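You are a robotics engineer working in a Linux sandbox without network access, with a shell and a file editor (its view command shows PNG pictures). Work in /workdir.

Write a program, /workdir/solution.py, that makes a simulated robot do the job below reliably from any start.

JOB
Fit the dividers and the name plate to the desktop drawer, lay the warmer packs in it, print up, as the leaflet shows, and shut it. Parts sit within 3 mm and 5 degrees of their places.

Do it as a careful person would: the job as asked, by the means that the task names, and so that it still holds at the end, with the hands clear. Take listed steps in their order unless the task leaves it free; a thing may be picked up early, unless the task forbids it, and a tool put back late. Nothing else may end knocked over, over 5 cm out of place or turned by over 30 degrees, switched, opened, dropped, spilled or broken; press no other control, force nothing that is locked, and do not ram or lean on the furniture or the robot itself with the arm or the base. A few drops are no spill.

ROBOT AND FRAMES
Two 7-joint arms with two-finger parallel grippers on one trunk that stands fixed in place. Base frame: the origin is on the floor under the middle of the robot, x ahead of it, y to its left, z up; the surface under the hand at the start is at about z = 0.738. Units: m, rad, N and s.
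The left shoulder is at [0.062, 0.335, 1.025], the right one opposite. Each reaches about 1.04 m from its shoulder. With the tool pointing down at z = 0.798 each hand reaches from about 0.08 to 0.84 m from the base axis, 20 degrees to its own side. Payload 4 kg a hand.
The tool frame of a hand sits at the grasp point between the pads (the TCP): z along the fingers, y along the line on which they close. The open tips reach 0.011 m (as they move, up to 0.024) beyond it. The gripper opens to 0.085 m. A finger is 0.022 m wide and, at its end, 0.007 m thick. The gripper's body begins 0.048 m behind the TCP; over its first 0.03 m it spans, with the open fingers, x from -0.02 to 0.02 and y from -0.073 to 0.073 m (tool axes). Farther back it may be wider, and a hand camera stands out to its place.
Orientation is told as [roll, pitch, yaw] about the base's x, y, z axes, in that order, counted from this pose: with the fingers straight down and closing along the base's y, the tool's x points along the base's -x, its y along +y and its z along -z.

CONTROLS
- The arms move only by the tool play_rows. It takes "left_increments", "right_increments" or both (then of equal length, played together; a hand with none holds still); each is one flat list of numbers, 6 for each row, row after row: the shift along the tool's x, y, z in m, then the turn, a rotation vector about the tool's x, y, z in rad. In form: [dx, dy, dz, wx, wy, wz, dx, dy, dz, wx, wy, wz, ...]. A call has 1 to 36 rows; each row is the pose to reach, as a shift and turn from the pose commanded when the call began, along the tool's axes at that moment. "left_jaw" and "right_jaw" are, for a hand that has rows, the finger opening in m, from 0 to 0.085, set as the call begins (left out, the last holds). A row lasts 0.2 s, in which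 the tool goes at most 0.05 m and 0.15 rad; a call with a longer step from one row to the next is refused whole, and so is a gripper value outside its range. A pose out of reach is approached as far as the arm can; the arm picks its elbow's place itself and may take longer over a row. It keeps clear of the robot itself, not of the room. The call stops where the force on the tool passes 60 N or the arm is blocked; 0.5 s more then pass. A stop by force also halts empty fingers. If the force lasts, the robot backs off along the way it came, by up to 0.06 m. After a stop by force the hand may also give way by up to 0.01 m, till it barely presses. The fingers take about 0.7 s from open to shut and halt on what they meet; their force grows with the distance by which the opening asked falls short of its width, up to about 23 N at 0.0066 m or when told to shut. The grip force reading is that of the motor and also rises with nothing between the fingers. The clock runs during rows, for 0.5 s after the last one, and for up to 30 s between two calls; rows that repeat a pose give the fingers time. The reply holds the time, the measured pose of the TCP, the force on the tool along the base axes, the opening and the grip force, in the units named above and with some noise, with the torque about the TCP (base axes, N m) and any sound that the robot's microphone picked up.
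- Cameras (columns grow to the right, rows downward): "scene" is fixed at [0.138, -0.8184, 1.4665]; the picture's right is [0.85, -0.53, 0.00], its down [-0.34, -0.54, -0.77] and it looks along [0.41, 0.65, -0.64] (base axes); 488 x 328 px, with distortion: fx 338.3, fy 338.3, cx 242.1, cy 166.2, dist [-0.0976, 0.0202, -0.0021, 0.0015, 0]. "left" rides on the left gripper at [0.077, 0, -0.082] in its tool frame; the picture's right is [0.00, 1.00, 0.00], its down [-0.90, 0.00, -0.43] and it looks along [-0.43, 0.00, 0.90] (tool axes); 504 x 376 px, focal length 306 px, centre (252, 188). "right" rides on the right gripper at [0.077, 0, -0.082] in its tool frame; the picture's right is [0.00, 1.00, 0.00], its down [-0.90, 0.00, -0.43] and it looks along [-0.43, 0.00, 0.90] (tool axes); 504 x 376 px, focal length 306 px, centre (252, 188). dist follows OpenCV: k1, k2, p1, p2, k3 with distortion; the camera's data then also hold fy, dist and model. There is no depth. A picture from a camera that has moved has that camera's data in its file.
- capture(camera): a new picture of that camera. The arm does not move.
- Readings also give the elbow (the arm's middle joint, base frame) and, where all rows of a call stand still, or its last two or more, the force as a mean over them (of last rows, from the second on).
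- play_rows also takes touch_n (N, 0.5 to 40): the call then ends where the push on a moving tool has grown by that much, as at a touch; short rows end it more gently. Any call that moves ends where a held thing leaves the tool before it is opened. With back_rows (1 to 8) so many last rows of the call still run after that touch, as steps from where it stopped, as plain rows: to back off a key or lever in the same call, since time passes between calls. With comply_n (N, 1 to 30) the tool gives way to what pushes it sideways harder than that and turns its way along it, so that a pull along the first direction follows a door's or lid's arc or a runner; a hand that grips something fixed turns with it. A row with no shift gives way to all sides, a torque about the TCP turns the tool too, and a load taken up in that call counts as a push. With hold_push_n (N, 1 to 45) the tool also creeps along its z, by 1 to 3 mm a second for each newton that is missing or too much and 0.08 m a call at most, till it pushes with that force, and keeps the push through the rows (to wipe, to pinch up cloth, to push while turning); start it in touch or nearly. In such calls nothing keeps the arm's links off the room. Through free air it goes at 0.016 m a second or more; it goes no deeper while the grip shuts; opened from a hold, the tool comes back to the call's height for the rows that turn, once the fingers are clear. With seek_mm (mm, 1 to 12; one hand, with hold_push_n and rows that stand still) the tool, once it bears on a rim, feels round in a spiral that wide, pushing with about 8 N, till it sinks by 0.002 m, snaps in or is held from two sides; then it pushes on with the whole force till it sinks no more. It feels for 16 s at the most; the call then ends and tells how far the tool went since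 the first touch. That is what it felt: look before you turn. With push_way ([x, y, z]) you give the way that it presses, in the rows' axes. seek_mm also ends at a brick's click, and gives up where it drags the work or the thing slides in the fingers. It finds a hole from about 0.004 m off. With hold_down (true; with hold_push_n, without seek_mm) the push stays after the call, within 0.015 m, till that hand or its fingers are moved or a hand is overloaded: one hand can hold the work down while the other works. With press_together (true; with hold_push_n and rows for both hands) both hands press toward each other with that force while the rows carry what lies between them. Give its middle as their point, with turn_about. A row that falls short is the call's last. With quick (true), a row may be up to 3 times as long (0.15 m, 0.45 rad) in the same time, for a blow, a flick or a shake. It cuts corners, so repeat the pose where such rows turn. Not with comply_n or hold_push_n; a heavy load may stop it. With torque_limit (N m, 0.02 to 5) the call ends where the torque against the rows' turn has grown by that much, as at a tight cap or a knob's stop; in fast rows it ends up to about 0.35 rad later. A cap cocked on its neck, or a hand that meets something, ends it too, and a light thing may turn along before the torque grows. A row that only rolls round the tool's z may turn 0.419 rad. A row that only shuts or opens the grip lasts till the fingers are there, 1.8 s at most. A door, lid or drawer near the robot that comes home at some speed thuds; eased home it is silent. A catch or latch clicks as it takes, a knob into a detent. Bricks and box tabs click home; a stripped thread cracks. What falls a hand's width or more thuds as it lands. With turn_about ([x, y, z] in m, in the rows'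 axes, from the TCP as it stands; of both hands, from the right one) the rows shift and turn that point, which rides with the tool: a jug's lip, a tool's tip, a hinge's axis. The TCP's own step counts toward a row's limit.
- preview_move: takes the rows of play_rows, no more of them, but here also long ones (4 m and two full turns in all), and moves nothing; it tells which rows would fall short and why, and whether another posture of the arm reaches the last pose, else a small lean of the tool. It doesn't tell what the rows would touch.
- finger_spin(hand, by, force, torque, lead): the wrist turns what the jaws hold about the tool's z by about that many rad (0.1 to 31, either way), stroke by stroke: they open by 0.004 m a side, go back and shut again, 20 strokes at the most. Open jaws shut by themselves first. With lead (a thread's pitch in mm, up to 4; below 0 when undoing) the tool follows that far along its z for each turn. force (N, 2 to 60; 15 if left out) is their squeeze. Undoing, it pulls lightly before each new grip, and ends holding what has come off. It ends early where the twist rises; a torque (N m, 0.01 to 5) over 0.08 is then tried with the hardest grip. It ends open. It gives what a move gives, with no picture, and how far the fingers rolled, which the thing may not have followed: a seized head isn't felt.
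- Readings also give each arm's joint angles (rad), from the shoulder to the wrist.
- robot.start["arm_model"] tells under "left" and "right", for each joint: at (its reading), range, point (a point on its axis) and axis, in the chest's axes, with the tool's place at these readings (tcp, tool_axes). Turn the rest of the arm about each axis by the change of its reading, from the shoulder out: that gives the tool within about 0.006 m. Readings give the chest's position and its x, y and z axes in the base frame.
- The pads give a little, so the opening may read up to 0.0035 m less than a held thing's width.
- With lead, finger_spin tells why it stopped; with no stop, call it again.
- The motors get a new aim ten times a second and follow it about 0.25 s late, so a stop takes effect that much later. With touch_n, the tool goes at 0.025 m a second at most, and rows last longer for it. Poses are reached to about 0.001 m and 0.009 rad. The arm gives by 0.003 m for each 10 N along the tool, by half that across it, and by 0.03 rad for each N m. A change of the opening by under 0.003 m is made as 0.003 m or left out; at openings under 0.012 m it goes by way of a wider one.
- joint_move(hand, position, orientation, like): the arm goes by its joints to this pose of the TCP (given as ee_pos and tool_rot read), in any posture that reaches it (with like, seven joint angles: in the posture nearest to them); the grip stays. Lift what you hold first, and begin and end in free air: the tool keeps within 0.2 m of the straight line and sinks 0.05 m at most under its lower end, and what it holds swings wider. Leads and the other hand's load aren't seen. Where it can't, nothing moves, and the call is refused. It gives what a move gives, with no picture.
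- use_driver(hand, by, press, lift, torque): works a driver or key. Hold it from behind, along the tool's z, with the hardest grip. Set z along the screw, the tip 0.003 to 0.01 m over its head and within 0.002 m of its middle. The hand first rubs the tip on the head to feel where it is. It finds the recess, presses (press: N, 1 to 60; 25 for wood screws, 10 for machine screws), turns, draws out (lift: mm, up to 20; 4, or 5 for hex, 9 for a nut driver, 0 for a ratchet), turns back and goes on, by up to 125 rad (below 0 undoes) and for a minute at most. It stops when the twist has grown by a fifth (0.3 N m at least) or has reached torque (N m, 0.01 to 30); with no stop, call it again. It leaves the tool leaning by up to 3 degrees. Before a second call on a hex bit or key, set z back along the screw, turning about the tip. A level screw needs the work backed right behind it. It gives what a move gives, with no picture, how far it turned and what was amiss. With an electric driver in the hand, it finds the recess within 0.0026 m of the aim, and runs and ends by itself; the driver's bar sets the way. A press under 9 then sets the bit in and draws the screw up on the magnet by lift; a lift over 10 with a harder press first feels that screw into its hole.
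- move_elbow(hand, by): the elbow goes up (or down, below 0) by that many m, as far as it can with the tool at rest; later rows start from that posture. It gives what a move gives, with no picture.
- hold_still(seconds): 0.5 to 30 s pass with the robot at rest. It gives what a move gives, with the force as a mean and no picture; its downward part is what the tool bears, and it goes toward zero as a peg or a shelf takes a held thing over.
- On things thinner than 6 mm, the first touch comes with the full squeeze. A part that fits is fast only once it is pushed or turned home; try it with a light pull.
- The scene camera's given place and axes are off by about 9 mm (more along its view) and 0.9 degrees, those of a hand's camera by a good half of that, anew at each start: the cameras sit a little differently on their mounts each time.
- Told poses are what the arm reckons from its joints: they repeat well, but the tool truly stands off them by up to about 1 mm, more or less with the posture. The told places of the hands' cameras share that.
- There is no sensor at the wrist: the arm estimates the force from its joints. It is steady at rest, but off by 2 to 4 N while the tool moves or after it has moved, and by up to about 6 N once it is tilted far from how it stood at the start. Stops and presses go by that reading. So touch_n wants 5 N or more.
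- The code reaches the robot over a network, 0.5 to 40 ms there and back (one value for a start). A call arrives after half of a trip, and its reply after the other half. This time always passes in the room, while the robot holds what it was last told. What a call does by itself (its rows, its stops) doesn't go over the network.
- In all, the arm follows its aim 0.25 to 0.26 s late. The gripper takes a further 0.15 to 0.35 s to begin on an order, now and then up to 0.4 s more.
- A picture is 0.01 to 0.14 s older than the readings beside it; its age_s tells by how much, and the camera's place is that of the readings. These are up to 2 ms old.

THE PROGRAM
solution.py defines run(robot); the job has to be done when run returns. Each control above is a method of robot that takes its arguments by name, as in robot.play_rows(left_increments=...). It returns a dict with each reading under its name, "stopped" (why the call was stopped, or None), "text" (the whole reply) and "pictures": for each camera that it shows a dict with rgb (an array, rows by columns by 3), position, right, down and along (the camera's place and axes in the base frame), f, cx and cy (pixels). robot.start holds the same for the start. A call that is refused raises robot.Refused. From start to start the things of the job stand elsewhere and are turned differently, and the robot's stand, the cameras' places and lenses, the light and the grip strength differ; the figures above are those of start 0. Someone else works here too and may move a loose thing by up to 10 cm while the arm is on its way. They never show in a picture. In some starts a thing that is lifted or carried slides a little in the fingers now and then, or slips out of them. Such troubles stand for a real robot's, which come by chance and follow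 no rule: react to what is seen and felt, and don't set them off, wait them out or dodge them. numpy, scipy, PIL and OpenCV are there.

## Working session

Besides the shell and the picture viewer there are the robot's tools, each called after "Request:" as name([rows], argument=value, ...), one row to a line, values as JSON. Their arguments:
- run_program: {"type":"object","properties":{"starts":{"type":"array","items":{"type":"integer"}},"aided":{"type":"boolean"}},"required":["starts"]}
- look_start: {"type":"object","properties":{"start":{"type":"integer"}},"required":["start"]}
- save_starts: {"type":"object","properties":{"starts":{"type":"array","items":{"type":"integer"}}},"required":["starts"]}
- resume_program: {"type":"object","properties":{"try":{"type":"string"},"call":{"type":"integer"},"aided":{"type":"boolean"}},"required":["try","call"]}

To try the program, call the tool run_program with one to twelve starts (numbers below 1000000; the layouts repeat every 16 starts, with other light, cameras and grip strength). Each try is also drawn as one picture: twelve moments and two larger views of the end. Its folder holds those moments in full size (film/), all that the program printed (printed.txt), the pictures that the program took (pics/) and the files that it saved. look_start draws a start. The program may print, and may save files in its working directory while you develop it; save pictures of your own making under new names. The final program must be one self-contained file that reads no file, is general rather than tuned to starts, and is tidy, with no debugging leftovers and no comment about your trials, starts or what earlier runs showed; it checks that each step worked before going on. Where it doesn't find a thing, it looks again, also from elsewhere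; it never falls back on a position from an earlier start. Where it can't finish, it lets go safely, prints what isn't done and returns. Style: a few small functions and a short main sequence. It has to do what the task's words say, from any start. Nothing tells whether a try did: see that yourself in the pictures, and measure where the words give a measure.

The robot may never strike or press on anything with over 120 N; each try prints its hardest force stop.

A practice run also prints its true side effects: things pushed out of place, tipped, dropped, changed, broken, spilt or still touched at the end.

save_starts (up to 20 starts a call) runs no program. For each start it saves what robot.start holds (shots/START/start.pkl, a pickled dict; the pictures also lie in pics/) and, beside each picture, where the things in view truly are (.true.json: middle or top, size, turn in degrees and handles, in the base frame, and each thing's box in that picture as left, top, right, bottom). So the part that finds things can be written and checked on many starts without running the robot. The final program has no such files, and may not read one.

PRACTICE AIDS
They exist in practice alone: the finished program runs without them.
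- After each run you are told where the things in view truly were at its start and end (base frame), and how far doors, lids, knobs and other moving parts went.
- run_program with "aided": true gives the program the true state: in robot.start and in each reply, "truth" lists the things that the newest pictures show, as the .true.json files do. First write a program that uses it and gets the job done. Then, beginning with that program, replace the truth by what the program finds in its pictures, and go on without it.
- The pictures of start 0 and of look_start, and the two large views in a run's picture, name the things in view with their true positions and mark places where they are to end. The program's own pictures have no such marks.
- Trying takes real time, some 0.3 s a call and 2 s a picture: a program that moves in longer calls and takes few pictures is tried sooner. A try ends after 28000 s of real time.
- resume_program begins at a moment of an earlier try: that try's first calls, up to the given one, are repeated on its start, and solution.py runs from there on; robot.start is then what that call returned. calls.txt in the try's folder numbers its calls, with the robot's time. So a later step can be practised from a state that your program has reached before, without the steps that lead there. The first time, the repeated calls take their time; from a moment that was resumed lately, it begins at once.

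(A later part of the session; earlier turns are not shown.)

```bash
cd /workdir && wc -l src/*.py && cat src/a_geometry.py src/b_vision.py
```

```text
  236 src/a_geometry.py
  262 src/b_vision.py
  144 src/c_arm.py
  132 src/d_job.py
   31 src/dev.py
  205 src/e_parts.py
   78 src/f_packs.py
   65 src/z_main.py
 1153 total
"""Fits the dividers and the name plate to the desktop drawer, fills it with the warmer packs and shuts it.

The order is the leaflet's: long divider, short dividers, foot packs (back row), hand packs (front row),
name plate, shut. Things are measured by fitting models of their edges to the hand cameras' pictures.
Poses are 4 x 4 matrices in the base frame; lengths are in m, angles in rad.
"""
import collections
import functools
import itertools

import cv2
import numpy as np
from scipy.optimize import least_squares
from scipy.spatial.transform import Rotation

PI = np.pi


class Trouble(Exception):
    """A step could not be done."""


# ---------------------------------------------------------------- poses

def shift(x=0.0, y=0.0, z=0.0):
    pose = np.eye(4)
    pose[:3, 3] = x, y, z
    return pose


def turn(x=0.0, y=0.0, z=0.0):
    pose = np.eye(4)
    pose[:3, :3] = Rotation.from_rotvec([x, y, z]).as_matrix()
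    return pose


def from_six(six):
    """The pose, or poses, of a shift and a rotation vector."""
    six = np.asarray(six, float)
    pose = np.zeros(six.shape[:-1] + (4, 4))
    pose[..., :3, :3], pose[..., :3, 3], pose[..., 3, 3] = Rotation.from_rotvec(six[..., 3:]).as_matrix(), six[..., :3], 1
    return pose


def to_six(pose):
    return np.r_[pose[:3, 3], Rotation.from_matrix(pose[:3, :3]).as_rotvec()]


def between(a, b):
    """Pose b in the axes of pose a."""
    return np.linalg.solve(a, b)


def apply(pose, points):
    return np.asarray(points) @ pose[:3, :3].T + pose[:3, 3]


def heading(pose):
    return np.arctan2(pose[1, 0], pose[0, 0])


def wrap(angle):
    return (angle + PI) % (2 * PI) - PI


def level(pose):
    return shift(*pose[:3, 3]) @ turn(z=heading(pose))


def at_height(pose, z):
    return shift(z=z - pose[2, 3]) @ pose


def span(reach, step):
    return np.arange(-round(reach / step), round(reach / step) + 1) * step


# ---------------------------------------------------------------- shapes

def box(x0, x1, y0, y1, z0, z1):
    return np.sort([[x0, y0, z0], [x1, y1, z1]], axis=0)


def box_edges(groups, step):
    """Points and directions along the real edges of a body made of boxes; each group is of one material."""
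    boxes = np.array([b for group in groups for b in group])
    material = np.array([i + 1 for i, group in enumerate(groups) for _ in group])
    points, directions = [], []
    for (low, high), axis, corner in itertools.product(boxes, range(3), ((0, 0), (0, 1), (1, 0), (1, 1))):
        count = max(1, round((high[axis] - low[axis]) / step))
        across = [k for k in range(3) if k != axis]
        share = np.zeros((count, 3))
        share[:, axis], share[:, across] = (np.arange(count) + 0.5) / count, corner
        line = low + share * (high - low)
        around = []
        for side in ((1, 1), (1, -1), (-1, -1), (-1, 1)):
            probe = (line + 2e-5 * np.array(side) @ np.eye(3)[across])[:, None]
            around.append((((probe > boxes[:, 0]) & (probe < boxes[:, 1])).all(2) * material).max(1))
        a, b, c, d = around
        real = ~((a == b) & (c == d) | (a == d) & (b == c)) & (np.min(around, 0) == 0)
        points += list(line[real])
        directions += [np.eye(3)[axis]] * real.sum()
    return np.array(points), np.array(directions)


class Shape:
    """Solid boxes, which hide what is behind them, and points on the edges that show in a picture."""

    def __init__(self, *groups, step=0.003, edges=None):
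        self.boxes = np.array([b for group in groups for b in group])
        self.half = self.boxes[:, 1].max(0)
        self.step = step
        self.points, self.directions = box_edges(groups, step) if edges is None else edges


class Thing:
    def __init__(self, name, shape, pose):
        self.name, self.shape, self.pose = name, shape, pose


def placed(things):
    """The boxes of things that stand square to their frame."""
    return [np.sort(apply(thing.pose, b), 0) for thing in things for b in thing.shape.boxes]


def inside(points, things):
    """Whether any of the points lies within one of the things."""
    for thing in things:
        own = apply(np.linalg.inv(thing.pose), points)[:, None]
        if ((own > thing.shape.boxes[:, 0]) & (own < thing.shape.boxes[:, 1])).all(2).any():
            return True
    return False


NO_EDGES = (np.zeros((0, 3)), np.zeros((0, 3)))

# The drawer's frame: origin in the middle of its floor, x toward its back, z up.
INNER_X, INNER_Y, WALL, WALL_TOP = 0.0953, 0.1803, 0.0068, 0.034
FRONT_X, FRONT_TOP, GUIDE_TOP = -0.114, 0.0535, 0.031
GUIDES_Y = (-0.09, 0.0, 0.09)
HOLDER_Y, HOLDER_FLOOR, HOLDER_TOP = -0.120, 0.009, 0.030
HANDLE_X, HANDLE_Z, HANDLE_BAR = -0.134, 0.018, 0.008
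TABLE_Z, TRAVEL, CASE_X, CASE_TOP = -0.017, 0.200, 0.098, 0.055


def drawer_shape(*parts):
    x, y = INNER_X, INNER_Y
    body, guides = [box(-x, x, -y, y, -0.005, 0)], []
    holder = [box(-0.1205, FRONT_X, HOLDER_Y - 0.034, HOLDER_Y + 0.034, 0.004, HOLDER_FLOOR)]
    for s in (1, -1):
        body += [box(-x - WALL, x + WALL, s * y, s * (y + WALL), -0.005, WALL_TOP),
                 box(s * x, s * (x + WALL), -y, y, -0.005, WALL_TOP)]
        for near, far in ((0.0024, 0.0059), (-0.0024, -0.0059)):
            guides += [box(near, far, s * y, s * (y - 0.0045), 0, GUIDE_TOP)]
            guides += [box(s * x, s * (x - 0.0045), g + near, g + far, 0, GUIDE_TOP) for g in GUIDES_Y]
        holder += [box(-0.1205, -0.1187, HOLDER_Y + s * 0.034, HOLDER_Y + s * 0.0265, 0.004, HOLDER_TOP),
                   box(-0.1187, FRONT_X, HOLDER_Y + s * 0.034, HOLDER_Y + s * 0.031, 0.004, HOLDER_TOP)]
    return Shape(body, [box(FRONT_X, -x - WALL, -0.1975, 0.1975, -0.013, FRONT_TOP)], guides + placed(parts), holder)


def divider_boxes(length, slots, side):
    """A divider about its middle, with flared slots of half its height in its upper (1) or lower (-1) side."""
    boxes = [box(-length / 2, length / 2, -0.002, 0.002, 0, -side * 0.016)]
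    for gap, low, high in ((0.0024, 0, 0.0135), (0.004, 0.0135, 0.016)):
        cuts = [-length / 2] + [s + d for s in slots for d in (-gap, gap)] + [length / 2]
        boxes += [box(a, b, -0.002, 0.002, side * low, side * high) for a, b in zip(cuts[::2], cuts[1::2])]
    return boxes


def pack_shape():
    """A pack about its middle, x toward the top of its print. It is measured by the printed diamond."""
    corners = np.array([(0.0191, 0, 0), (0, 0.0232, 0), (-0.0191, 0, 0), (0, -0.0232, 0)]) + DIAMOND
    sides = np.roll(corners, -1, 0) - corners
    points = corners + np.linspace(0.1, 0.9, 17)[:, None, None] * sides
    edges = points.reshape(-1, 3), np.tile(sides / np.linalg.norm(sides[0]), (17, 1))
    return Shape([box(-0.043, 0.043, -0.028, 0.028, -0.01, 0.01)], step=0.0015, edges=edges)


def tray_boxes():
    """A tray about the middle of its foot."""
    x, y, rim = 0.1925, 0.09, 0.005
    return [box(-x, x, -y, y, 0, TRAY_FLOOR)] + [b for s in (1, -1) for b in (
        box(-x, x, s * y, s * (y - rim), 0, 0.01), box(s * x, s * (x - rim), -y, y, 0, 0.01))]


TRAY_FLOOR = 0.006
DIAMOND = np.array([0.0023, 0, 0.01])
DRAWER = drawer_shape()
CASE = Shape([box(0, 0.215, -0.2, 0.2, CASE_TOP - 0.0095, CASE_TOP)]
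             + [box(0, 0.215, s * 0.2, s * 0.1905, TABLE_Z, CASE_TOP) for s in (1, -1)])
LONG = Shape(divider_boxes(0.359, GUIDES_Y, 1), step=0.002)
SHORT = Shape(divider_boxes(0.189, [0.0], -1), step=0.002)
PLATE = Shape([box(-0.03, 0.03, -0.0015, 0.0015, -0.018, 0.018)], step=0.001)
TRAY = Shape(tray_boxes())
PACK = pack_shape()
TABLE = Shape([box(-1, 1, -1, 1, TABLE_Z - 0.3, TABLE_Z - 0.001)], edges=NO_EDGES)

# The stands of the divider tray, in the tray's frame.
STANDS = [Thing("long divider", LONG, shift(0, -0.06, 0.022))] + [
    Thing("short divider", SHORT, shift(-0.08, y, 0.022)) for y in (-0.025, 0.01, 0.045)] + [
    Thing("name plate", PLATE, shift(0.07, 0.03, 0.024) @ turn(z=PI / 2))]
FULL_TRAY = Shape(tray_boxes(), placed(STANDS))

# Where things go, in the drawer's frame.
DIVIDER_SEATS = [Thing("long divider", LONG, shift(0, 0, 0.016) @ turn(z=PI / 2))] + [
    Thing("short divider", SHORT, shift(0, y, 0.016)) for y in GUIDES_Y[::-1]]
PACK_SEATS = [Thing(name, PACK, shift(x, y, 0.01)) for name, x in (("foot warmer pack", 0.0485), ("hand warmer pack", -0.0485))
              for y in (0.1355, 0.045, -0.045, -0.1355)]
PLATE_SEAT = Thing("name plate", PLATE, shift(-0.1163, HOLDER_Y, HOLDER_FLOOR + 0.018) @ turn(z=PI / 2))
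DIVIDED_DRAWER = drawer_shape(*DIVIDER_SEATS)


def tip_reach(opening):
    """How far the fingertips reach beyond the TCP."""
    return np.sqrt(0.0571 ** 2 - (opening / 2 - 0.0053) ** 2) - 0.0327


def hand_points(opening):
    """Points on the fingers, the gripper's body and its camera, in the tool's frame."""
    inner, tip = opening / 2, tip_reach(opening)
    profile = ((0, 0.007), (0.004, 0.008), (0.008, 0.011), (0.013, 0.013), (0.022, 0.013), (0.032, 0.013), (0.048, 0.028))
    fingers = [(x, side * (inner + share * thick), tip - back) for back, thick in profile
               for x in span(0.0105, 0.0035) for side in (1, -1) for share in (0, 0.3, 0.65, 1)]
    body = [(x, y, z) for x, z, half in ((-0.02, -0.048, 0.073), (0.02, -0.048, 0.073), (-0.04, -0.08, 0.04), (0.095, -0.07, 0.045))
            for y in np.linspace(-half, half, 7)]
    return np.array(fingers + body)


def hand_shape(opening):
    inner, tip = opening / 2, tip_reach(opening)
    fingers = [b for s in (1, -1) for b in (
        box(-0.014, 0.014, s * (inner - 0.002), s * (inner + 0.016), tip - 0.04, tip + 0.003),
        box(-0.022, 0.022, s * (inner - 0.002), s * 0.075, -0.07, tip - 0.034))]
    return Shape(fingers + [box(-0.04, 0.04, -0.06, 0.06, -0.3, -0.05)], edges=NO_EDGES)


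# ---------------------------------------------------------------- seeing

BINS = 12                                       # directions that edges are sorted into
ON_TABLE = (0.01, 0.01, 0.005, 0, 0, 0.05)      # how far a fit may shift and turn a thing, by its own axes
ANY_WAY = (0.01, 0.01, 0.01, 0.02, 0.02, 0.05)
LYING = (0.01, 0.01, 0.03, 0.02, 0.02, 0.05)
TUMBLED = (0.01, 0.01, 0.01, 0.1, 0.1, 0.1)
SLIDING = (0.005, 0.005, 0.0003, 0, 0, 0.02)
ALONG_X = (0.005, 0, 0, 0, 0, 0)
IN_STAND = (0.01, 0.004, 0.0005, 0.05, 0, 0.04)
IN_HAND = (0.005, 0.0005, 0.005, 0.01, 0.05, 0.005)
LOOSE_MOUNT = (0.006,) * 3 + (0.012,) * 3


class View:
    """A picture of a hand's camera. The arm holds the correction to the camera's told place."""

    def __init__(self, picture, arm, hands):
        self.arm, self.hands = arm, hands
        self.told = shift(*picture["position"])
        self.told[:3, :3] = Rotation.from_matrix(
            np.array([picture["right"], picture["down"], picture["along"]]).T).as_matrix()
        self.focal, self.centre = picture["f"], np.array([picture["cx"], picture["cy"]]) - 0.5
        rgb = np.asarray(picture["rgb"], np.float32)
        self.rgb = cv2.GaussianBlur(rgb * np.float32(140 / np.percentile(rgb, 80)), (0, 0), 0.6)
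        self.size = np.array(rgb.shape[1::-1])

    @property
    def pose(self):
        return self.told @ self.arm.mount

    def pixels(self, seen):
        """Pixels of points that are given in the camera's axes."""
        return seen[..., :2] / np.maximum(seen[..., 2:], 1e-3) * self.focal + self.centre

    def project(self, points):
        return self.pixels(apply(np.linalg.inv(self.pose), points))

    def on_plane(self, pixels, z):
        """Where the rays through these pixels meet the level plane at height z."""
        rays = np.c_[(np.atleast_2d(pixels) - self.centre) / self.focal, np.ones(len(np.atleast_2d(pixels)))]
        rays, eye = rays @ self.pose[:3, :3].T, self.pose[:3, 3]
        return eye + rays * (z - eye[2]) / np.minimum(rays[:, 2:], -1e-3)

    def frames(self, pixels, margin=6):
        return ((pixels > margin) & (pixels < self.size - 1 - margin)).all(-1)

    def shows(self, points, things):
        """Which points lie in the picture and behind none of the things or hands."""
        shown = self.frames(self.project(points))
        for thing in list(things) + self.hands:
            back = np.linalg.inv(thing.pose)
            start = apply(back, points[shown])[:, None]
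            ray = apply(back, self.pose[:3, 3]) - start + 1e-12
            a = (thing.shape.boxes[:, 0] + 1e-5 - start) / ray
            b = (thing.shape.boxes[:, 1] - 1e-5 - start) / ray
            enter, leave = np.minimum(a, b).max(2), np.maximum(a, b).min(2)
            shown[shown] = ~((leave > np.maximum(enter, 0)) & (enter < 1)).any(1)
        return shown

    def sample(self, pixels):
        grid = pixels.reshape(len(pixels), -1, 2).astype(np.float32)
        colours = cv2.remap(self.rgb, grid, None, cv2.INTER_CUBIC, borderMode=cv2.BORDER_REPLICATE)
        return colours.reshape(pixels.shape[:-1] + (3,))

    def edges(self):
        """For each direction, how surely (0 to 1) an edge runs that way through each pixel."""
        smooth = cv2.GaussianBlur(np.log(self.rgb + 30), (0, 0), 0.7)
        gx, gy = (cv2.Sobel(smooth, cv2.CV_32F, *order) / 8 for order in ((1, 0), (0, 1)))
        xx, yy, xy = (cv2.GaussianBlur(p.sum(2), (0, 0), 0.7) for p in (gx * gx, gy * gy, gx * gy))
        strength = np.hypot(xx - yy, 2 * xy) ** 0.75
        strength = strength / (strength + 0.03 ** 1.5)
        across = np.arctan2(2 * xy, xx - yy) / 2
        return [strength * np.sin(across - k * PI / BINS) ** 16 for k in range(BINS)]

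    def edge_maps(self, slack):
        """The edges, widened by slack pixels. The border stands for all that is out of the picture."""
        disc = cv2.getStructuringElement(cv2.MORPH_ELLIPSE, (2 * slack + 1,) * 2)
        maps = np.array([cv2.GaussianBlur(cv2.dilate(edges, disc), (0, 0), 0.3 + slack / 2) for edges in self.edges])
        maps[:, [0, -1]] = maps[:, :, [0, -1]] = 0.2
        return maps


def outline(view, thing, others):
    """The thing's edge points that show in the view: their numbers, pixels and directions there."""
    points = apply(thing.pose, thing.shape.points)
    index = np.flatnonzero(view.shows(points, [thing, *others]))
    pixels = view.project(points[index])
    run = view.project(points[index] + thing.shape.step * thing.shape.directions[index] @ thing.pose[:3, :3].T)
    return index, pixels, run - pixels


def match_edges(view, thing, others, reach):
    """Looks across the thing's edges for edges in the picture, within reach pixels.

    Gives the model's points, the pixels found, the normals there and weights (0 where none was found).
    """
    index, pixels, run = outline(view, thing, others)
    length = np.linalg.norm(run, axis=1, keepdims=True) + 1e-9
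    along = run / length
    normal = along[:, ::-1] * [1, -1]
    aside = abs(normal @ pixels.T - (normal * pixels).sum(1, keepdims=True))
    ahead = abs(along @ pixels.T - (along * pixels).sum(1, keepdims=True))
    alone = ~((aside > 0.7) & (aside < 2.2) & (ahead < 0.6 * length) & (abs(along @ along.T) > 0.9)).any(1)
    index, pixels, along, normal = index[alone], pixels[alone], along[alone], normal[alone]
    if not len(index):
        return np.zeros((0, 3)), pixels, normal, np.zeros(0)
    offsets = span(reach + 1.5, 0.5)
    grid = (pixels[:, None, None] + offsets[:, None, None] * normal[:, None, None]
            + span(2, 1)[:, None] * along[:, None, None])
    profile = view.sample(grid).mean(2)
    slope = np.linalg.norm(profile[:, 4:] - profile[:, :-4], axis=2)
    if thing.shape is PACK:                     # only the step into the dark diamond counts, in linear light
        light = 70 * (np.maximum(profile.max(2), 0) / 160) ** 2.5
        slope = light[:, :-4] - light[:, 4:]
    before, here, after, offsets = slope[:, :-2], slope[:, 1:-1], slope[:, 2:], offsets[3:-3]
    merit = ((here >= before) & (here > after)) * np.minimum(here, 40) * np.exp(-0.5 * (offsets / reach) ** 2)
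    best = np.arange(len(index)), merit.argmax(1)
    found = merit[best] > 5
    fine = 0.25 * (before - after)[best] / np.minimum((before - 2 * here + after)[best], -1e-6)
    offset = np.where(found, offsets[best[1]] + fine, 0)
    return thing.shape.points[index], pixels + offset[:, None] * normal, normal, found * np.minimum(here[best] / 20, 1)


def edge_equations(view, pose, points, found, normal):
    """The misfit in pixels, and how it changes with the thing's pose and with the camera's mount."""
    relative = between(view.pose, pose)
    seen = apply(relative, points)
    pull = view.focal / seen[:, 2:] * np.c_[normal, -(normal * seen[:, :2]).sum(1) / seen[:, 2]]
    own = pull @ relative[:3, :3]
    return (((view.pixels(seen) - found) * normal).sum(1),
            np.c_[own, np.cross(points, own), -pull, -np.cross(seen, pull)])


def fit(thing, views, freedom, others=(), reaches=(4, 2.5, 1.5), arm=None):
    """Moves the thing till its edges lie on the pictures'; if an arm is given, its camera's mount too.

    Gives the share of the thing's edges in view that were found.
    """
    scale = np.r_[freedom, LOOSE_MOUNT if arm else np.zeros(6)]
    moved = np.zeros(12)
    for reach in reaches:
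        matches = [match_edges(view, thing, others, reach) for view in views]
        weight = np.concatenate([m[3] for m in matches])
        if len(weight) < 12:
            return 0.0
        for tolerance in np.geomspace(reach, reach / 4, 5):
            parts = [edge_equations(view, thing.pose, *m[:3]) for view, m in zip(views, matches)]
            misfit, slopes = np.concatenate([p[0] for p in parts]), np.vstack([p[1] for p in parts]) * scale
            weighted = slopes.T * (weight ** 2 / (1 + (misfit / tolerance) ** 2))
            step = -np.linalg.solve(weighted @ slopes + np.eye(12), weighted @ misfit + moved)
            moved += step
            thing.pose = thing.pose @ from_six((step * scale)[:6])
            if arm:
                arm.mount = arm.mount @ from_six((step * scale)[6:])
    return float(np.mean((weight > 0) & (abs(misfit) < 1)))


def scan(thing, view, poses, slack, others=(), count=160):
    """For each of many poses, how well (0 to 1) the thing's edges would lie on edges of the picture."""
    maps = view.edge_maps(slack)
    index, pixels, run = outline(view, thing, others)
    if not len(index):
        return np.zeros(len(poses))
    cell, crowd = np.unique(pixels // 6 @ [1, 1000], return_inverse=True, return_counts=True)[1:]
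    worth = np.cumsum(np.minimum(np.linalg.norm(run, axis=1), 12 / crowd[cell]))
    index = index[np.searchsorted(worth, (np.arange(count) + 0.5) / count * worth[-1])]
    points = thing.shape.points[index]
    ends = np.c_[np.r_[points, points + 0.002 * thing.shape.directions[index]], np.ones(2 * count)].T
    scores = []
    for chunk in np.array_split(np.linalg.inv(view.pose) @ poses, 1 + len(poses) // 1000):
        x, y, z = (chunk[:, :3].reshape(-1, 4) @ ends).astype(np.float32).reshape(len(chunk), 3, -1).swapaxes(0, 1)
        zoom = float(view.focal) / np.maximum(z, 1e-3)
        (u, u_next), (v, v_next) = np.split(x * zoom, 2, 1), np.split(y * zoom, 2, 1)
        direction = np.rint(np.arctan2(v_next - v, u_next - u) * (BINS / PI)).astype(int) % BINS
        column, row = (np.clip(np.rint(w + float(middle)), 0, int(size) - 1).astype(int)
                       for w, middle, size in zip((u, v), view.centre, view.size))
        scores.append(maps[direction, row, column].mean(1))
    return np.concatenate(scores)


def search(thing, views, extent, freedom, others=()):
    """Seeks the thing within extent (shifts and turns, by its own axes), from coarse to fine, then fits it.

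    Gives the share of its edges that were found.
    """
    extent, random = np.array(extent, float), np.random.default_rng(0)
    pixel = min(np.linalg.norm(between(view.pose, thing.pose)[:3, 3]) / view.focal for view in views)
    half = thing.shape.half
    unit = pixel / np.r_[1, 1, 1, np.sqrt(half @ half - half ** 2)] * (extent > 0)
    slack = 2
    while np.prod(1 + 2 * np.round(extent / (2 * slack * unit + 1e-9))) > 150000:
        slack += 1
    axes = [span(reach, 2 * slack * step + 1e-9) for reach, step in zip(extent, unit)]
    trials = np.stack(np.meshgrid(*axes), -1).reshape(-1, 6)
    while True:
        poses = thing.pose @ from_six(trials)
        scores = sum(scan(thing, view, poses, slack, others, 120 if len(poses) > 9000 else 300) for view in views)
        order = np.argsort(-scores)
        if slack == 0:
            break
        kept = trials[order[:30 * slack]]
        trials = np.r_[kept, np.resize(kept, (4000, 6)) + random.normal(0, 0.7 * slack, (4000, 6)) * unit]
        slack = slack * 2 // 3
    thing.pose = poses[order[0]]
    return fit(thing, views, freedom, others, (7, 4, 2, 1.5) if thing.shape is PACK else (2.5, 1.5, 1.5))


def calibrate(arm, thing, views, others):
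    """Finds how the arm's camera sits on its mount, and the thing's pose, from views from several sides."""
    points, seen = thing.shape.points[::20], []
    for view in views:
        alone = Thing(thing.name, thing.shape, thing.pose)
        search(alone, [view], (0.02, 0.02, 0.02, 0, 0, 0.03), ANY_WAY, others)
        shown = points[view.shows(apply(alone.pose, points), others)]
        seen.append((shown, view.project(apply(alone.pose, shown))))

    def misfit(change):
        arm.mount, pose = from_six(change[:6]), thing.pose @ shift(*change[6:9]) @ turn(z=change[9])
        return np.concatenate([(view.project(apply(pose, shown)) - pixels).ravel()
                               for view, (shown, pixels) in zip(views, seen)] + [change[:6] / LOOSE_MOUNT])

    change = least_squares(misfit, np.zeros(10), loss="soft_l1", x_scale=0.01).x
    arm.mount, thing.pose = from_six(change[:6]), thing.pose @ shift(*change[6:9]) @ turn(z=change[9])
    return fit(thing, views, ON_TABLE, others, (3, 2, 1.5), arm)


def print_at(view, pose, xs, ys):
    """The colours on a grid over a pack's top."""
    grid = np.stack(np.meshgrid(xs, ys, [PACK.half[2]], indexing="ij"), -1)[:, :, 0]
    return view.sample(view.project(apply(pose, grid)))


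def read_print(pack, view):
    """Tells the pack's kind by its colour, and its ends apart by the dark and light bands printed near them."""
    def bands(pose):
        light = np.log(print_at(view, pose, (-0.0305, -0.0278, 0.0278, 0.0305), span(0.02, 0.001)).sum(2).mean(1) + 30)
        return light @ [1, -1, -1, 1]

    pack.pose = max((pack.pose, pack.pose @ shift(2 * DIAMOND[0]) @ turn(z=PI)), key=bands)
    red, green, _ = np.median(print_at(view, pack.pose, (-0.016, -0.012, 0.016, 0.02), (-0.02, -0.016, 0.016, 0.02)), (0, 1))
    pack.name = "foot warmer pack" if red > green else "hand warmer pack"


def find_packs(view, z):
    """The packs in the view whose tops are at about height z, found by their purple diamonds."""
    tint = np.log(cv2.GaussianBlur(view.rgb, (0, 0), 1.0) + 25) @ [1, -2, 1]
    purple = (tint - np.clip(np.median(tint), -0.1, 0.2) > 0.3).astype(np.uint8)
    packs = []
    for contour in cv2.findContours(cv2.morphologyEx(purple, cv2.MORPH_CLOSE, np.ones((5, 5))),
                                    cv2.RETR_EXTERNAL, cv2.CHAIN_APPROX_SIMPLE)[0]:
        hull = cv2.convexHull(contour)[:, 0]
        patch = cv2.moments(np.float32(1000 * view.on_plane(hull, z)[:, :2]))
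        if 350 < patch["m00"] < 3000 and view.frames(hull, 1).all():
            pack = Thing("pack", PACK, shift(*np.array([patch["m10"], patch["m01"]]) / patch["m00"] / 1000, z - 0.01))
            if search(pack, [view], (0.008, 0.008, 0, 0, 0, PI / 2), LYING) > 0.6:
                read_print(pack, view)
                packs.append(pack)
    return packs
```

```bash
cd /workdir && cat src/c_arm.py src/d_job.py
```

```text
# ---------------------------------------------------------------- moving

DOWN = turn(y=PI)                               # the tool with its fingers down, at yaw 0
CAMERA_TILT = 0.4425
CAMERA = shift(0.077, 0, -0.082) @ turn(y=-CAMERA_TILT) @ turn(z=PI / 2)
WIDE = 0.085
WRIST, ARM_LENGTH = 0.31, 0.722                 # from the TCP to the wrist; the most asked from shoulder to wrist


def yaw_and_lean(tool):
    """Splits a tool's orientation into a turn about the vertical (0 to 2 pi) and a lean."""
    axis = np.cross([0, 0, -1], tool[:3, 2])
    size = np.linalg.norm(axis)
    lean = axis / (size + 1e-12) * np.arctan2(size, -tool[2, 2])
    return heading(turn(*-lean) @ tool @ DOWN) % (2 * PI), lean


def path(start, end, speed, spin=None):
    """Rows from start to end that ease in and out. The yaw never passes 0, near which the wrist's range ends."""
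    (yaw, lean), (last_yaw, last_lean) = yaw_and_lean(start), yaw_and_lean(end)
    spin = last_yaw - yaw if spin is None else spin
    way = end[:3, 3] - start[:3, 3]
    rows = max(np.linalg.norm(way) / (0.2 * speed), (abs(spin) + np.linalg.norm(last_lean - lean)) / 0.14)
    count = int(np.ceil(rows)) + (2 if rows > 0.3 else 0)
    steps = np.minimum(np.minimum(np.arange(count), np.arange(count)[::-1]) + 1, 3) if count else np.ones(1)
    return [shift(*(start[:3, 3] + s * way)) @ turn(*(lean + s * (last_lean - lean))) @ turn(z=yaw + s * spin) @ DOWN
            for s in np.cumsum(steps) / steps.sum()]


class Arm:
    """One arm with its camera. It keeps the pose last commanded (aim), from which rows are counted."""

    def __init__(self, robot, side, readings):
        self.robot, self.side, self.readings = robot, side, readings
        self.sign = 1 if side == "left" else -1
        self.mount = np.eye(4)
        self.aim = self.pose
        self.taken_from = None
        model = robot.start["arm_model"][side]
        self.shoulder = np.add(robot.start["chest position"], model["point"][1])
        self.wrist_sign = np.sign(np.dot(model["axis"][6], model["tool_axes"][2]))

    def read(self, name, side=None):
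        return np.array(self.readings[f"{side or self.side}_{name}"], float)

    def pose_of(self, side):
        roll, pitch, yaw = self.read("tool_rot", side)
        return shift(*self.read("ee_pos", side)) @ turn(z=yaw) @ turn(y=pitch) @ turn(x=roll) @ DOWN

    @property
    def pose(self):
        return self.pose_of(self.side)

    def reaches(self, tool, spare=0.0):
        return 0.28 < np.linalg.norm(apply(tool, [0, 0, -WRIST]) - self.shoulder) < ARM_LENGTH - spare

    def leant(self, tool, point, angle):
        """The tool pose, tipped about the point so that the wrist comes nearer to the shoulder."""
        axis = np.cross(np.subtract(point, self.shoulder), [0, 0, 1])
        return shift(*point) @ turn(*(angle * axis / np.linalg.norm(axis))) @ np.linalg.inv(shift(*point)) @ tool

    def play(self, poses, jaw=None, **options):
        """Plays the poses as rows. Tells whether all of them were played."""
        for first in range(0, len(poses), 36):
            chunk = poses[first:first + 36]
            order = {f"{self.side}_increments": [float(v) for p in chunk for v in to_six(between(self.aim, p))]}
            if jaw is not None:
                order[f"{self.side}_jaw"] = float(np.clip(jaw, 0, WIDE))
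            reply = self.robot.play_rows(**order, **options)
            self.readings.update(reply)
            if reply["stopped"] or "out of reach" in reply["text"]:
                self.aim = self.pose
                if "left the tool" in reply["text"]:
                    self.taken_from = None
                    raise Trouble("it slipped out of the fingers")
                return False
            self.aim = chunk[-1]
        return True

    def slide(self, target, speed=0.05, **options):
        """A straight move that may touch something."""
        return self.play(path(self.aim, target, speed), **options)

    def move(self, target, speed=0.22, jaw=None):
        """A straight move through free air, checked against the measured pose."""
        for _ in range(4):
            self.play(path(self.aim, target, speed) + [target], jaw)
            miss = to_six(between(target, self.pose))
            if np.linalg.norm(miss[:3]) < 0.0015 and np.linalg.norm(miss[3:]) < 0.013:
                self.aim = self.aim @ from_six(0.3 * to_six(between(self.aim, self.pose)))
                return
            self.aim = self.pose
            if self.readings["stopped"]:
                break
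        raise Trouble(f"the {self.side} hand does not get to {np.round(target[:3, 3], 3)}")

    def approach(self, target):
        """A slow move between things, which is to touch none of them."""
        if not self.slide(target, 0.025, touch_n=8):
            raise Trouble(f"the {self.side} fingers meet something")

    def rise(self, z, **options):
        if self.aim[2, 3] < z - 0.002:
            self.move(at_height(self.aim, z), **options)

    def travel(self, target, clear, **options):
        """Goes to the target without coming lower on the way across than the height clear."""
        self.rise(clear)
        self.move(at_height(target, max(clear, target[2, 3])), **options)
        if target[2, 3] < clear:
            self.move(target, **options)

    def grip(self, opening):
        """Sets the fingers, waits for them and gives their opening."""
        self.play([self.aim] * 3, opening)
        return float(self.read("opening"))

    def release(self, opening):
        self.taken_from = None
        return self.grip(opening)

    def unwind(self):
        """Turns the hand till its camera is on the far side, which is the middle of the wrist's range."""
        spin = PI - yaw_and_lean(self.aim)[0]
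        spin = min((spin, spin - 2 * PI, spin + 2 * PI),
                   key=lambda s: abs(self.read("joint angles")[6] - self.wrist_sign * s))
        self.play(path(self.aim, shift(*self.aim[:3, 3]) @ turn(z=PI) @ DOWN, 0.2, spin))

    def viewpoint(self, point, distance, yaw=PI, slant=0.0):
        """The tool pose whose camera looks at the point, slanted toward yaw; leant over if out of reach."""
        facing = turn(z=yaw) @ turn(y=-slant) @ DOWN @ turn(z=PI / 2) @ shift(z=-distance) @ np.linalg.inv(CAMERA)
        for lean in sorted(span(0.88, 0.04), key=abs):
            tool = self.leant(shift(*point) @ facing, point, lean)
            if self.reaches(tool, 0.01):
                break
        return tool

    def look(self):
        picture = self.robot.capture(camera=self.side)["pictures"][self.side]
        hands = [Thing("hand", hand_shape(float(self.read("opening", side))), self.pose_of(side))
                 for side in ("left", "right")]
        return View(picture, self, hands)


# ---------------------------------------------------------------- the drawer

class Bench:
    """The two arms, and what is known of the things before them."""

    def __init__(self, robot):
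        readings = dict(robot.start)
        self.left, self.right = Arm(robot, "left", readings), Arm(robot, "right", readings)
        self.drawer, self.case = Thing("drawer", DRAWER, None), Thing("case", CASE, None)
        self.tray = Thing("tray", TRAY, None)
        self.waiting, self.packs, self.fitted = [], [], []
        self.loose = None

    def height(self, z):
        """The height in the base frame of a level in the drawer's frame."""
        return self.drawer.pose[2, 3] + z

    @property
    def opening(self):
        return between(self.drawer.pose, self.case.pose)[0, 3] - CASE_X + TRAVEL

    def contents(self):
        """The case and all that has been put in the drawer, where they now are."""
        return [self.case] + [Thing(t.name, t.shape, self.drawer.pose @ t.pose) for t in self.fitted]

    def other(self, arm):
        return self.right if arm is self.left else self.left

    def obstacles(self):
        return [self.drawer, Thing("table", TABLE, self.drawer.pose)] + self.contents() + self.waiting + self.packs

    def view_drawer(self, arm, point, distance, yaw=PI, slant=0.0):
        arm.travel(arm.viewpoint(apply(self.drawer.pose, point), distance, heading(self.drawer.pose) + yaw, slant),
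                   self.height(0.11))
        return arm.look()


def park(arm):
    rest = shift(0.45, 0.44 * arm.sign, arm.shoulder[2]) @ turn(z=PI) @ DOWN
    if not np.allclose(arm.aim, rest, atol=0.02):
        arm.rise(arm.shoulder[2] - 0.08)
        arm.move(rest)


def find_drawer(bench):
    arm, drawer, case = bench.right, bench.drawer, bench.case
    for x, y in ((0.55, 0.03), (0.5, -0.1), (0.5, 0.2), (0.62, 0.0)):
        drawer.pose = shift(x, y, 0.756)
        arm.move(arm.viewpoint(drawer.pose[:3, 3], 0.45))
        view = arm.look()
        case.pose = drawer.pose @ shift(CASE_X - 0.04)
        share = search(drawer, [view], (0.12, 0.2, 0.01, 0, 0, 0.5), ON_TABLE, [case])
        note("drawer", share, drawer.pose)
        if share > 0.55:
            case.pose = drawer.pose @ shift(CASE_X - 0.07)
            search(case, [view], (0.08, 0, 0, 0, 0, 0), ALONG_X)
            return view
    raise Trouble("the drawer is not to be seen")


def calibrate_on_drawer(bench, arm, views):
    """Looks at the drawer from several sides, which tells both its place and the camera's on the hand."""
    near = 0.05 * arm.sign
    for farther in (0.0, 0.04):
        views = views + [bench.view_drawer(arm, (-0.015, y, 0.02), distance + farther, yaw, slant)
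                         for y, distance, yaw, slant in ((0, 0.31, PI, -0.4), (0, 0.28, PI, 0.35),
                                                         (near - 0.09, 0.25, 1.5 * PI, CAMERA_TILT),
                                                         (near + 0.09, 0.25, 0.5 * PI, CAMERA_TILT))]
        slid = between(bench.drawer.pose, bench.case.pose)
        share = calibrate(arm, bench.drawer, views, [bench.case])
        bench.case.pose = bench.drawer.pose @ slid
        fit(bench.case, views, ALONG_X, [bench.drawer])
        note("calibrated", arm.side, share, arm.mount, bench.drawer.pose, bench.opening)
        if share > 0.6:
            return
    raise Trouble(f"the {arm.side} camera's views of the drawer do not agree")


def measure_drawer(bench, views, others=()):
    """Brings the drawer's pose up to date: it slides at a light touch."""
    kept, slid = (Thing("drawer", bench.drawer.shape, bench.drawer.pose) for _ in range(2))
    others = bench.contents() + list(others)
    shares = fit(kept, views, SLIDING, others), search(slid, views, (0.015, 0.002, 0, 0, 0, 0), SLIDING, others) - 0.02
    note("measure drawer", views[0].arm.side, np.array(shares), between(bench.drawer.pose, kept.pose), between(bench.drawer.pose, slid.pose))
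    if max(shares) > 0.5:
        bench.drawer.pose = (kept, slid)[np.argmax(shares)].pose


def look_over(bench, arm):
    """Measures the drawer and its case from above."""
    arm.rise(bench.height(0.11))
    arm.grip(WIDE)
    view = bench.view_drawer(arm, (FRONT_X + bench.opening / 2, 0, 0.03), 0.3, slant=-0.1)
    measure_drawer(bench, [view])
    bench.case.pose = bench.drawer.pose @ shift(between(bench.drawer.pose, bench.case.pose)[0, 3])
    fit(bench.case, [view], ALONG_X, [bench.drawer])
    note("opening", bench.opening)


def slide_drawer(bench, opening):
    """Takes the drawer by its handle and eases it to one of its stops, so that the catch cannot snatch it."""
    def handle(way, back=0.0):
        return (bench.drawer.pose @ shift(HANDLE_X + way, 0, HANDLE_Z) @ turn(y=-0.5) @ turn(z=arm.sign * PI / 2) @ DOWN
                @ shift(z=0.008 - back - tip_reach(HANDLE_BAR)))

    way = bench.opening - opening
    if abs(way) < 0.0018:
        return
    arm = bench.left if apply(bench.drawer.pose, (-0.3, 0, 0))[1] < 0 else bench.right
    park(bench.other(arm))
    arm.travel(handle(0, 0.03), bench.height(0.11), jaw=0.016)
    arm.approach(handle(0))
    if abs(arm.grip(0) - HANDLE_BAR) > 0.004:
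        raise Trouble("the handle is not in the fingers")
    if abs(way) > 0.025:
        arm.slide(handle(way - np.sign(way) * 0.025), 0.025, touch_n=40)
    for beyond in np.arange(-0.001, 0.014, 0.0015):
        arm.slide(handle(way + np.sign(way) * beyond), 0.008)
        moved, force = np.array([arm.pose[:3, 3] - handle(0)[:3, 3], arm.read("ft_force")]) @ bench.drawer.pose[:3, 0]
        note("slide", moved, way, force)
        if -np.sign(way) * force > (6 if abs(moved) > abs(way) - 0.0015 else 42) or abs(moved) > abs(way) + 0.004:
            break
    arm.slide(handle(moved), 0.008)
    arm.grip(0.016)
    arm.slide(handle(moved, 0.03), 0.03)
    bench.drawer.pose = bench.drawer.pose @ shift(moved)
    look_over(bench, arm)
    park(arm)
    if abs(bench.opening - opening) > 0.0018:
        raise Trouble("the drawer does not go all the way")
```

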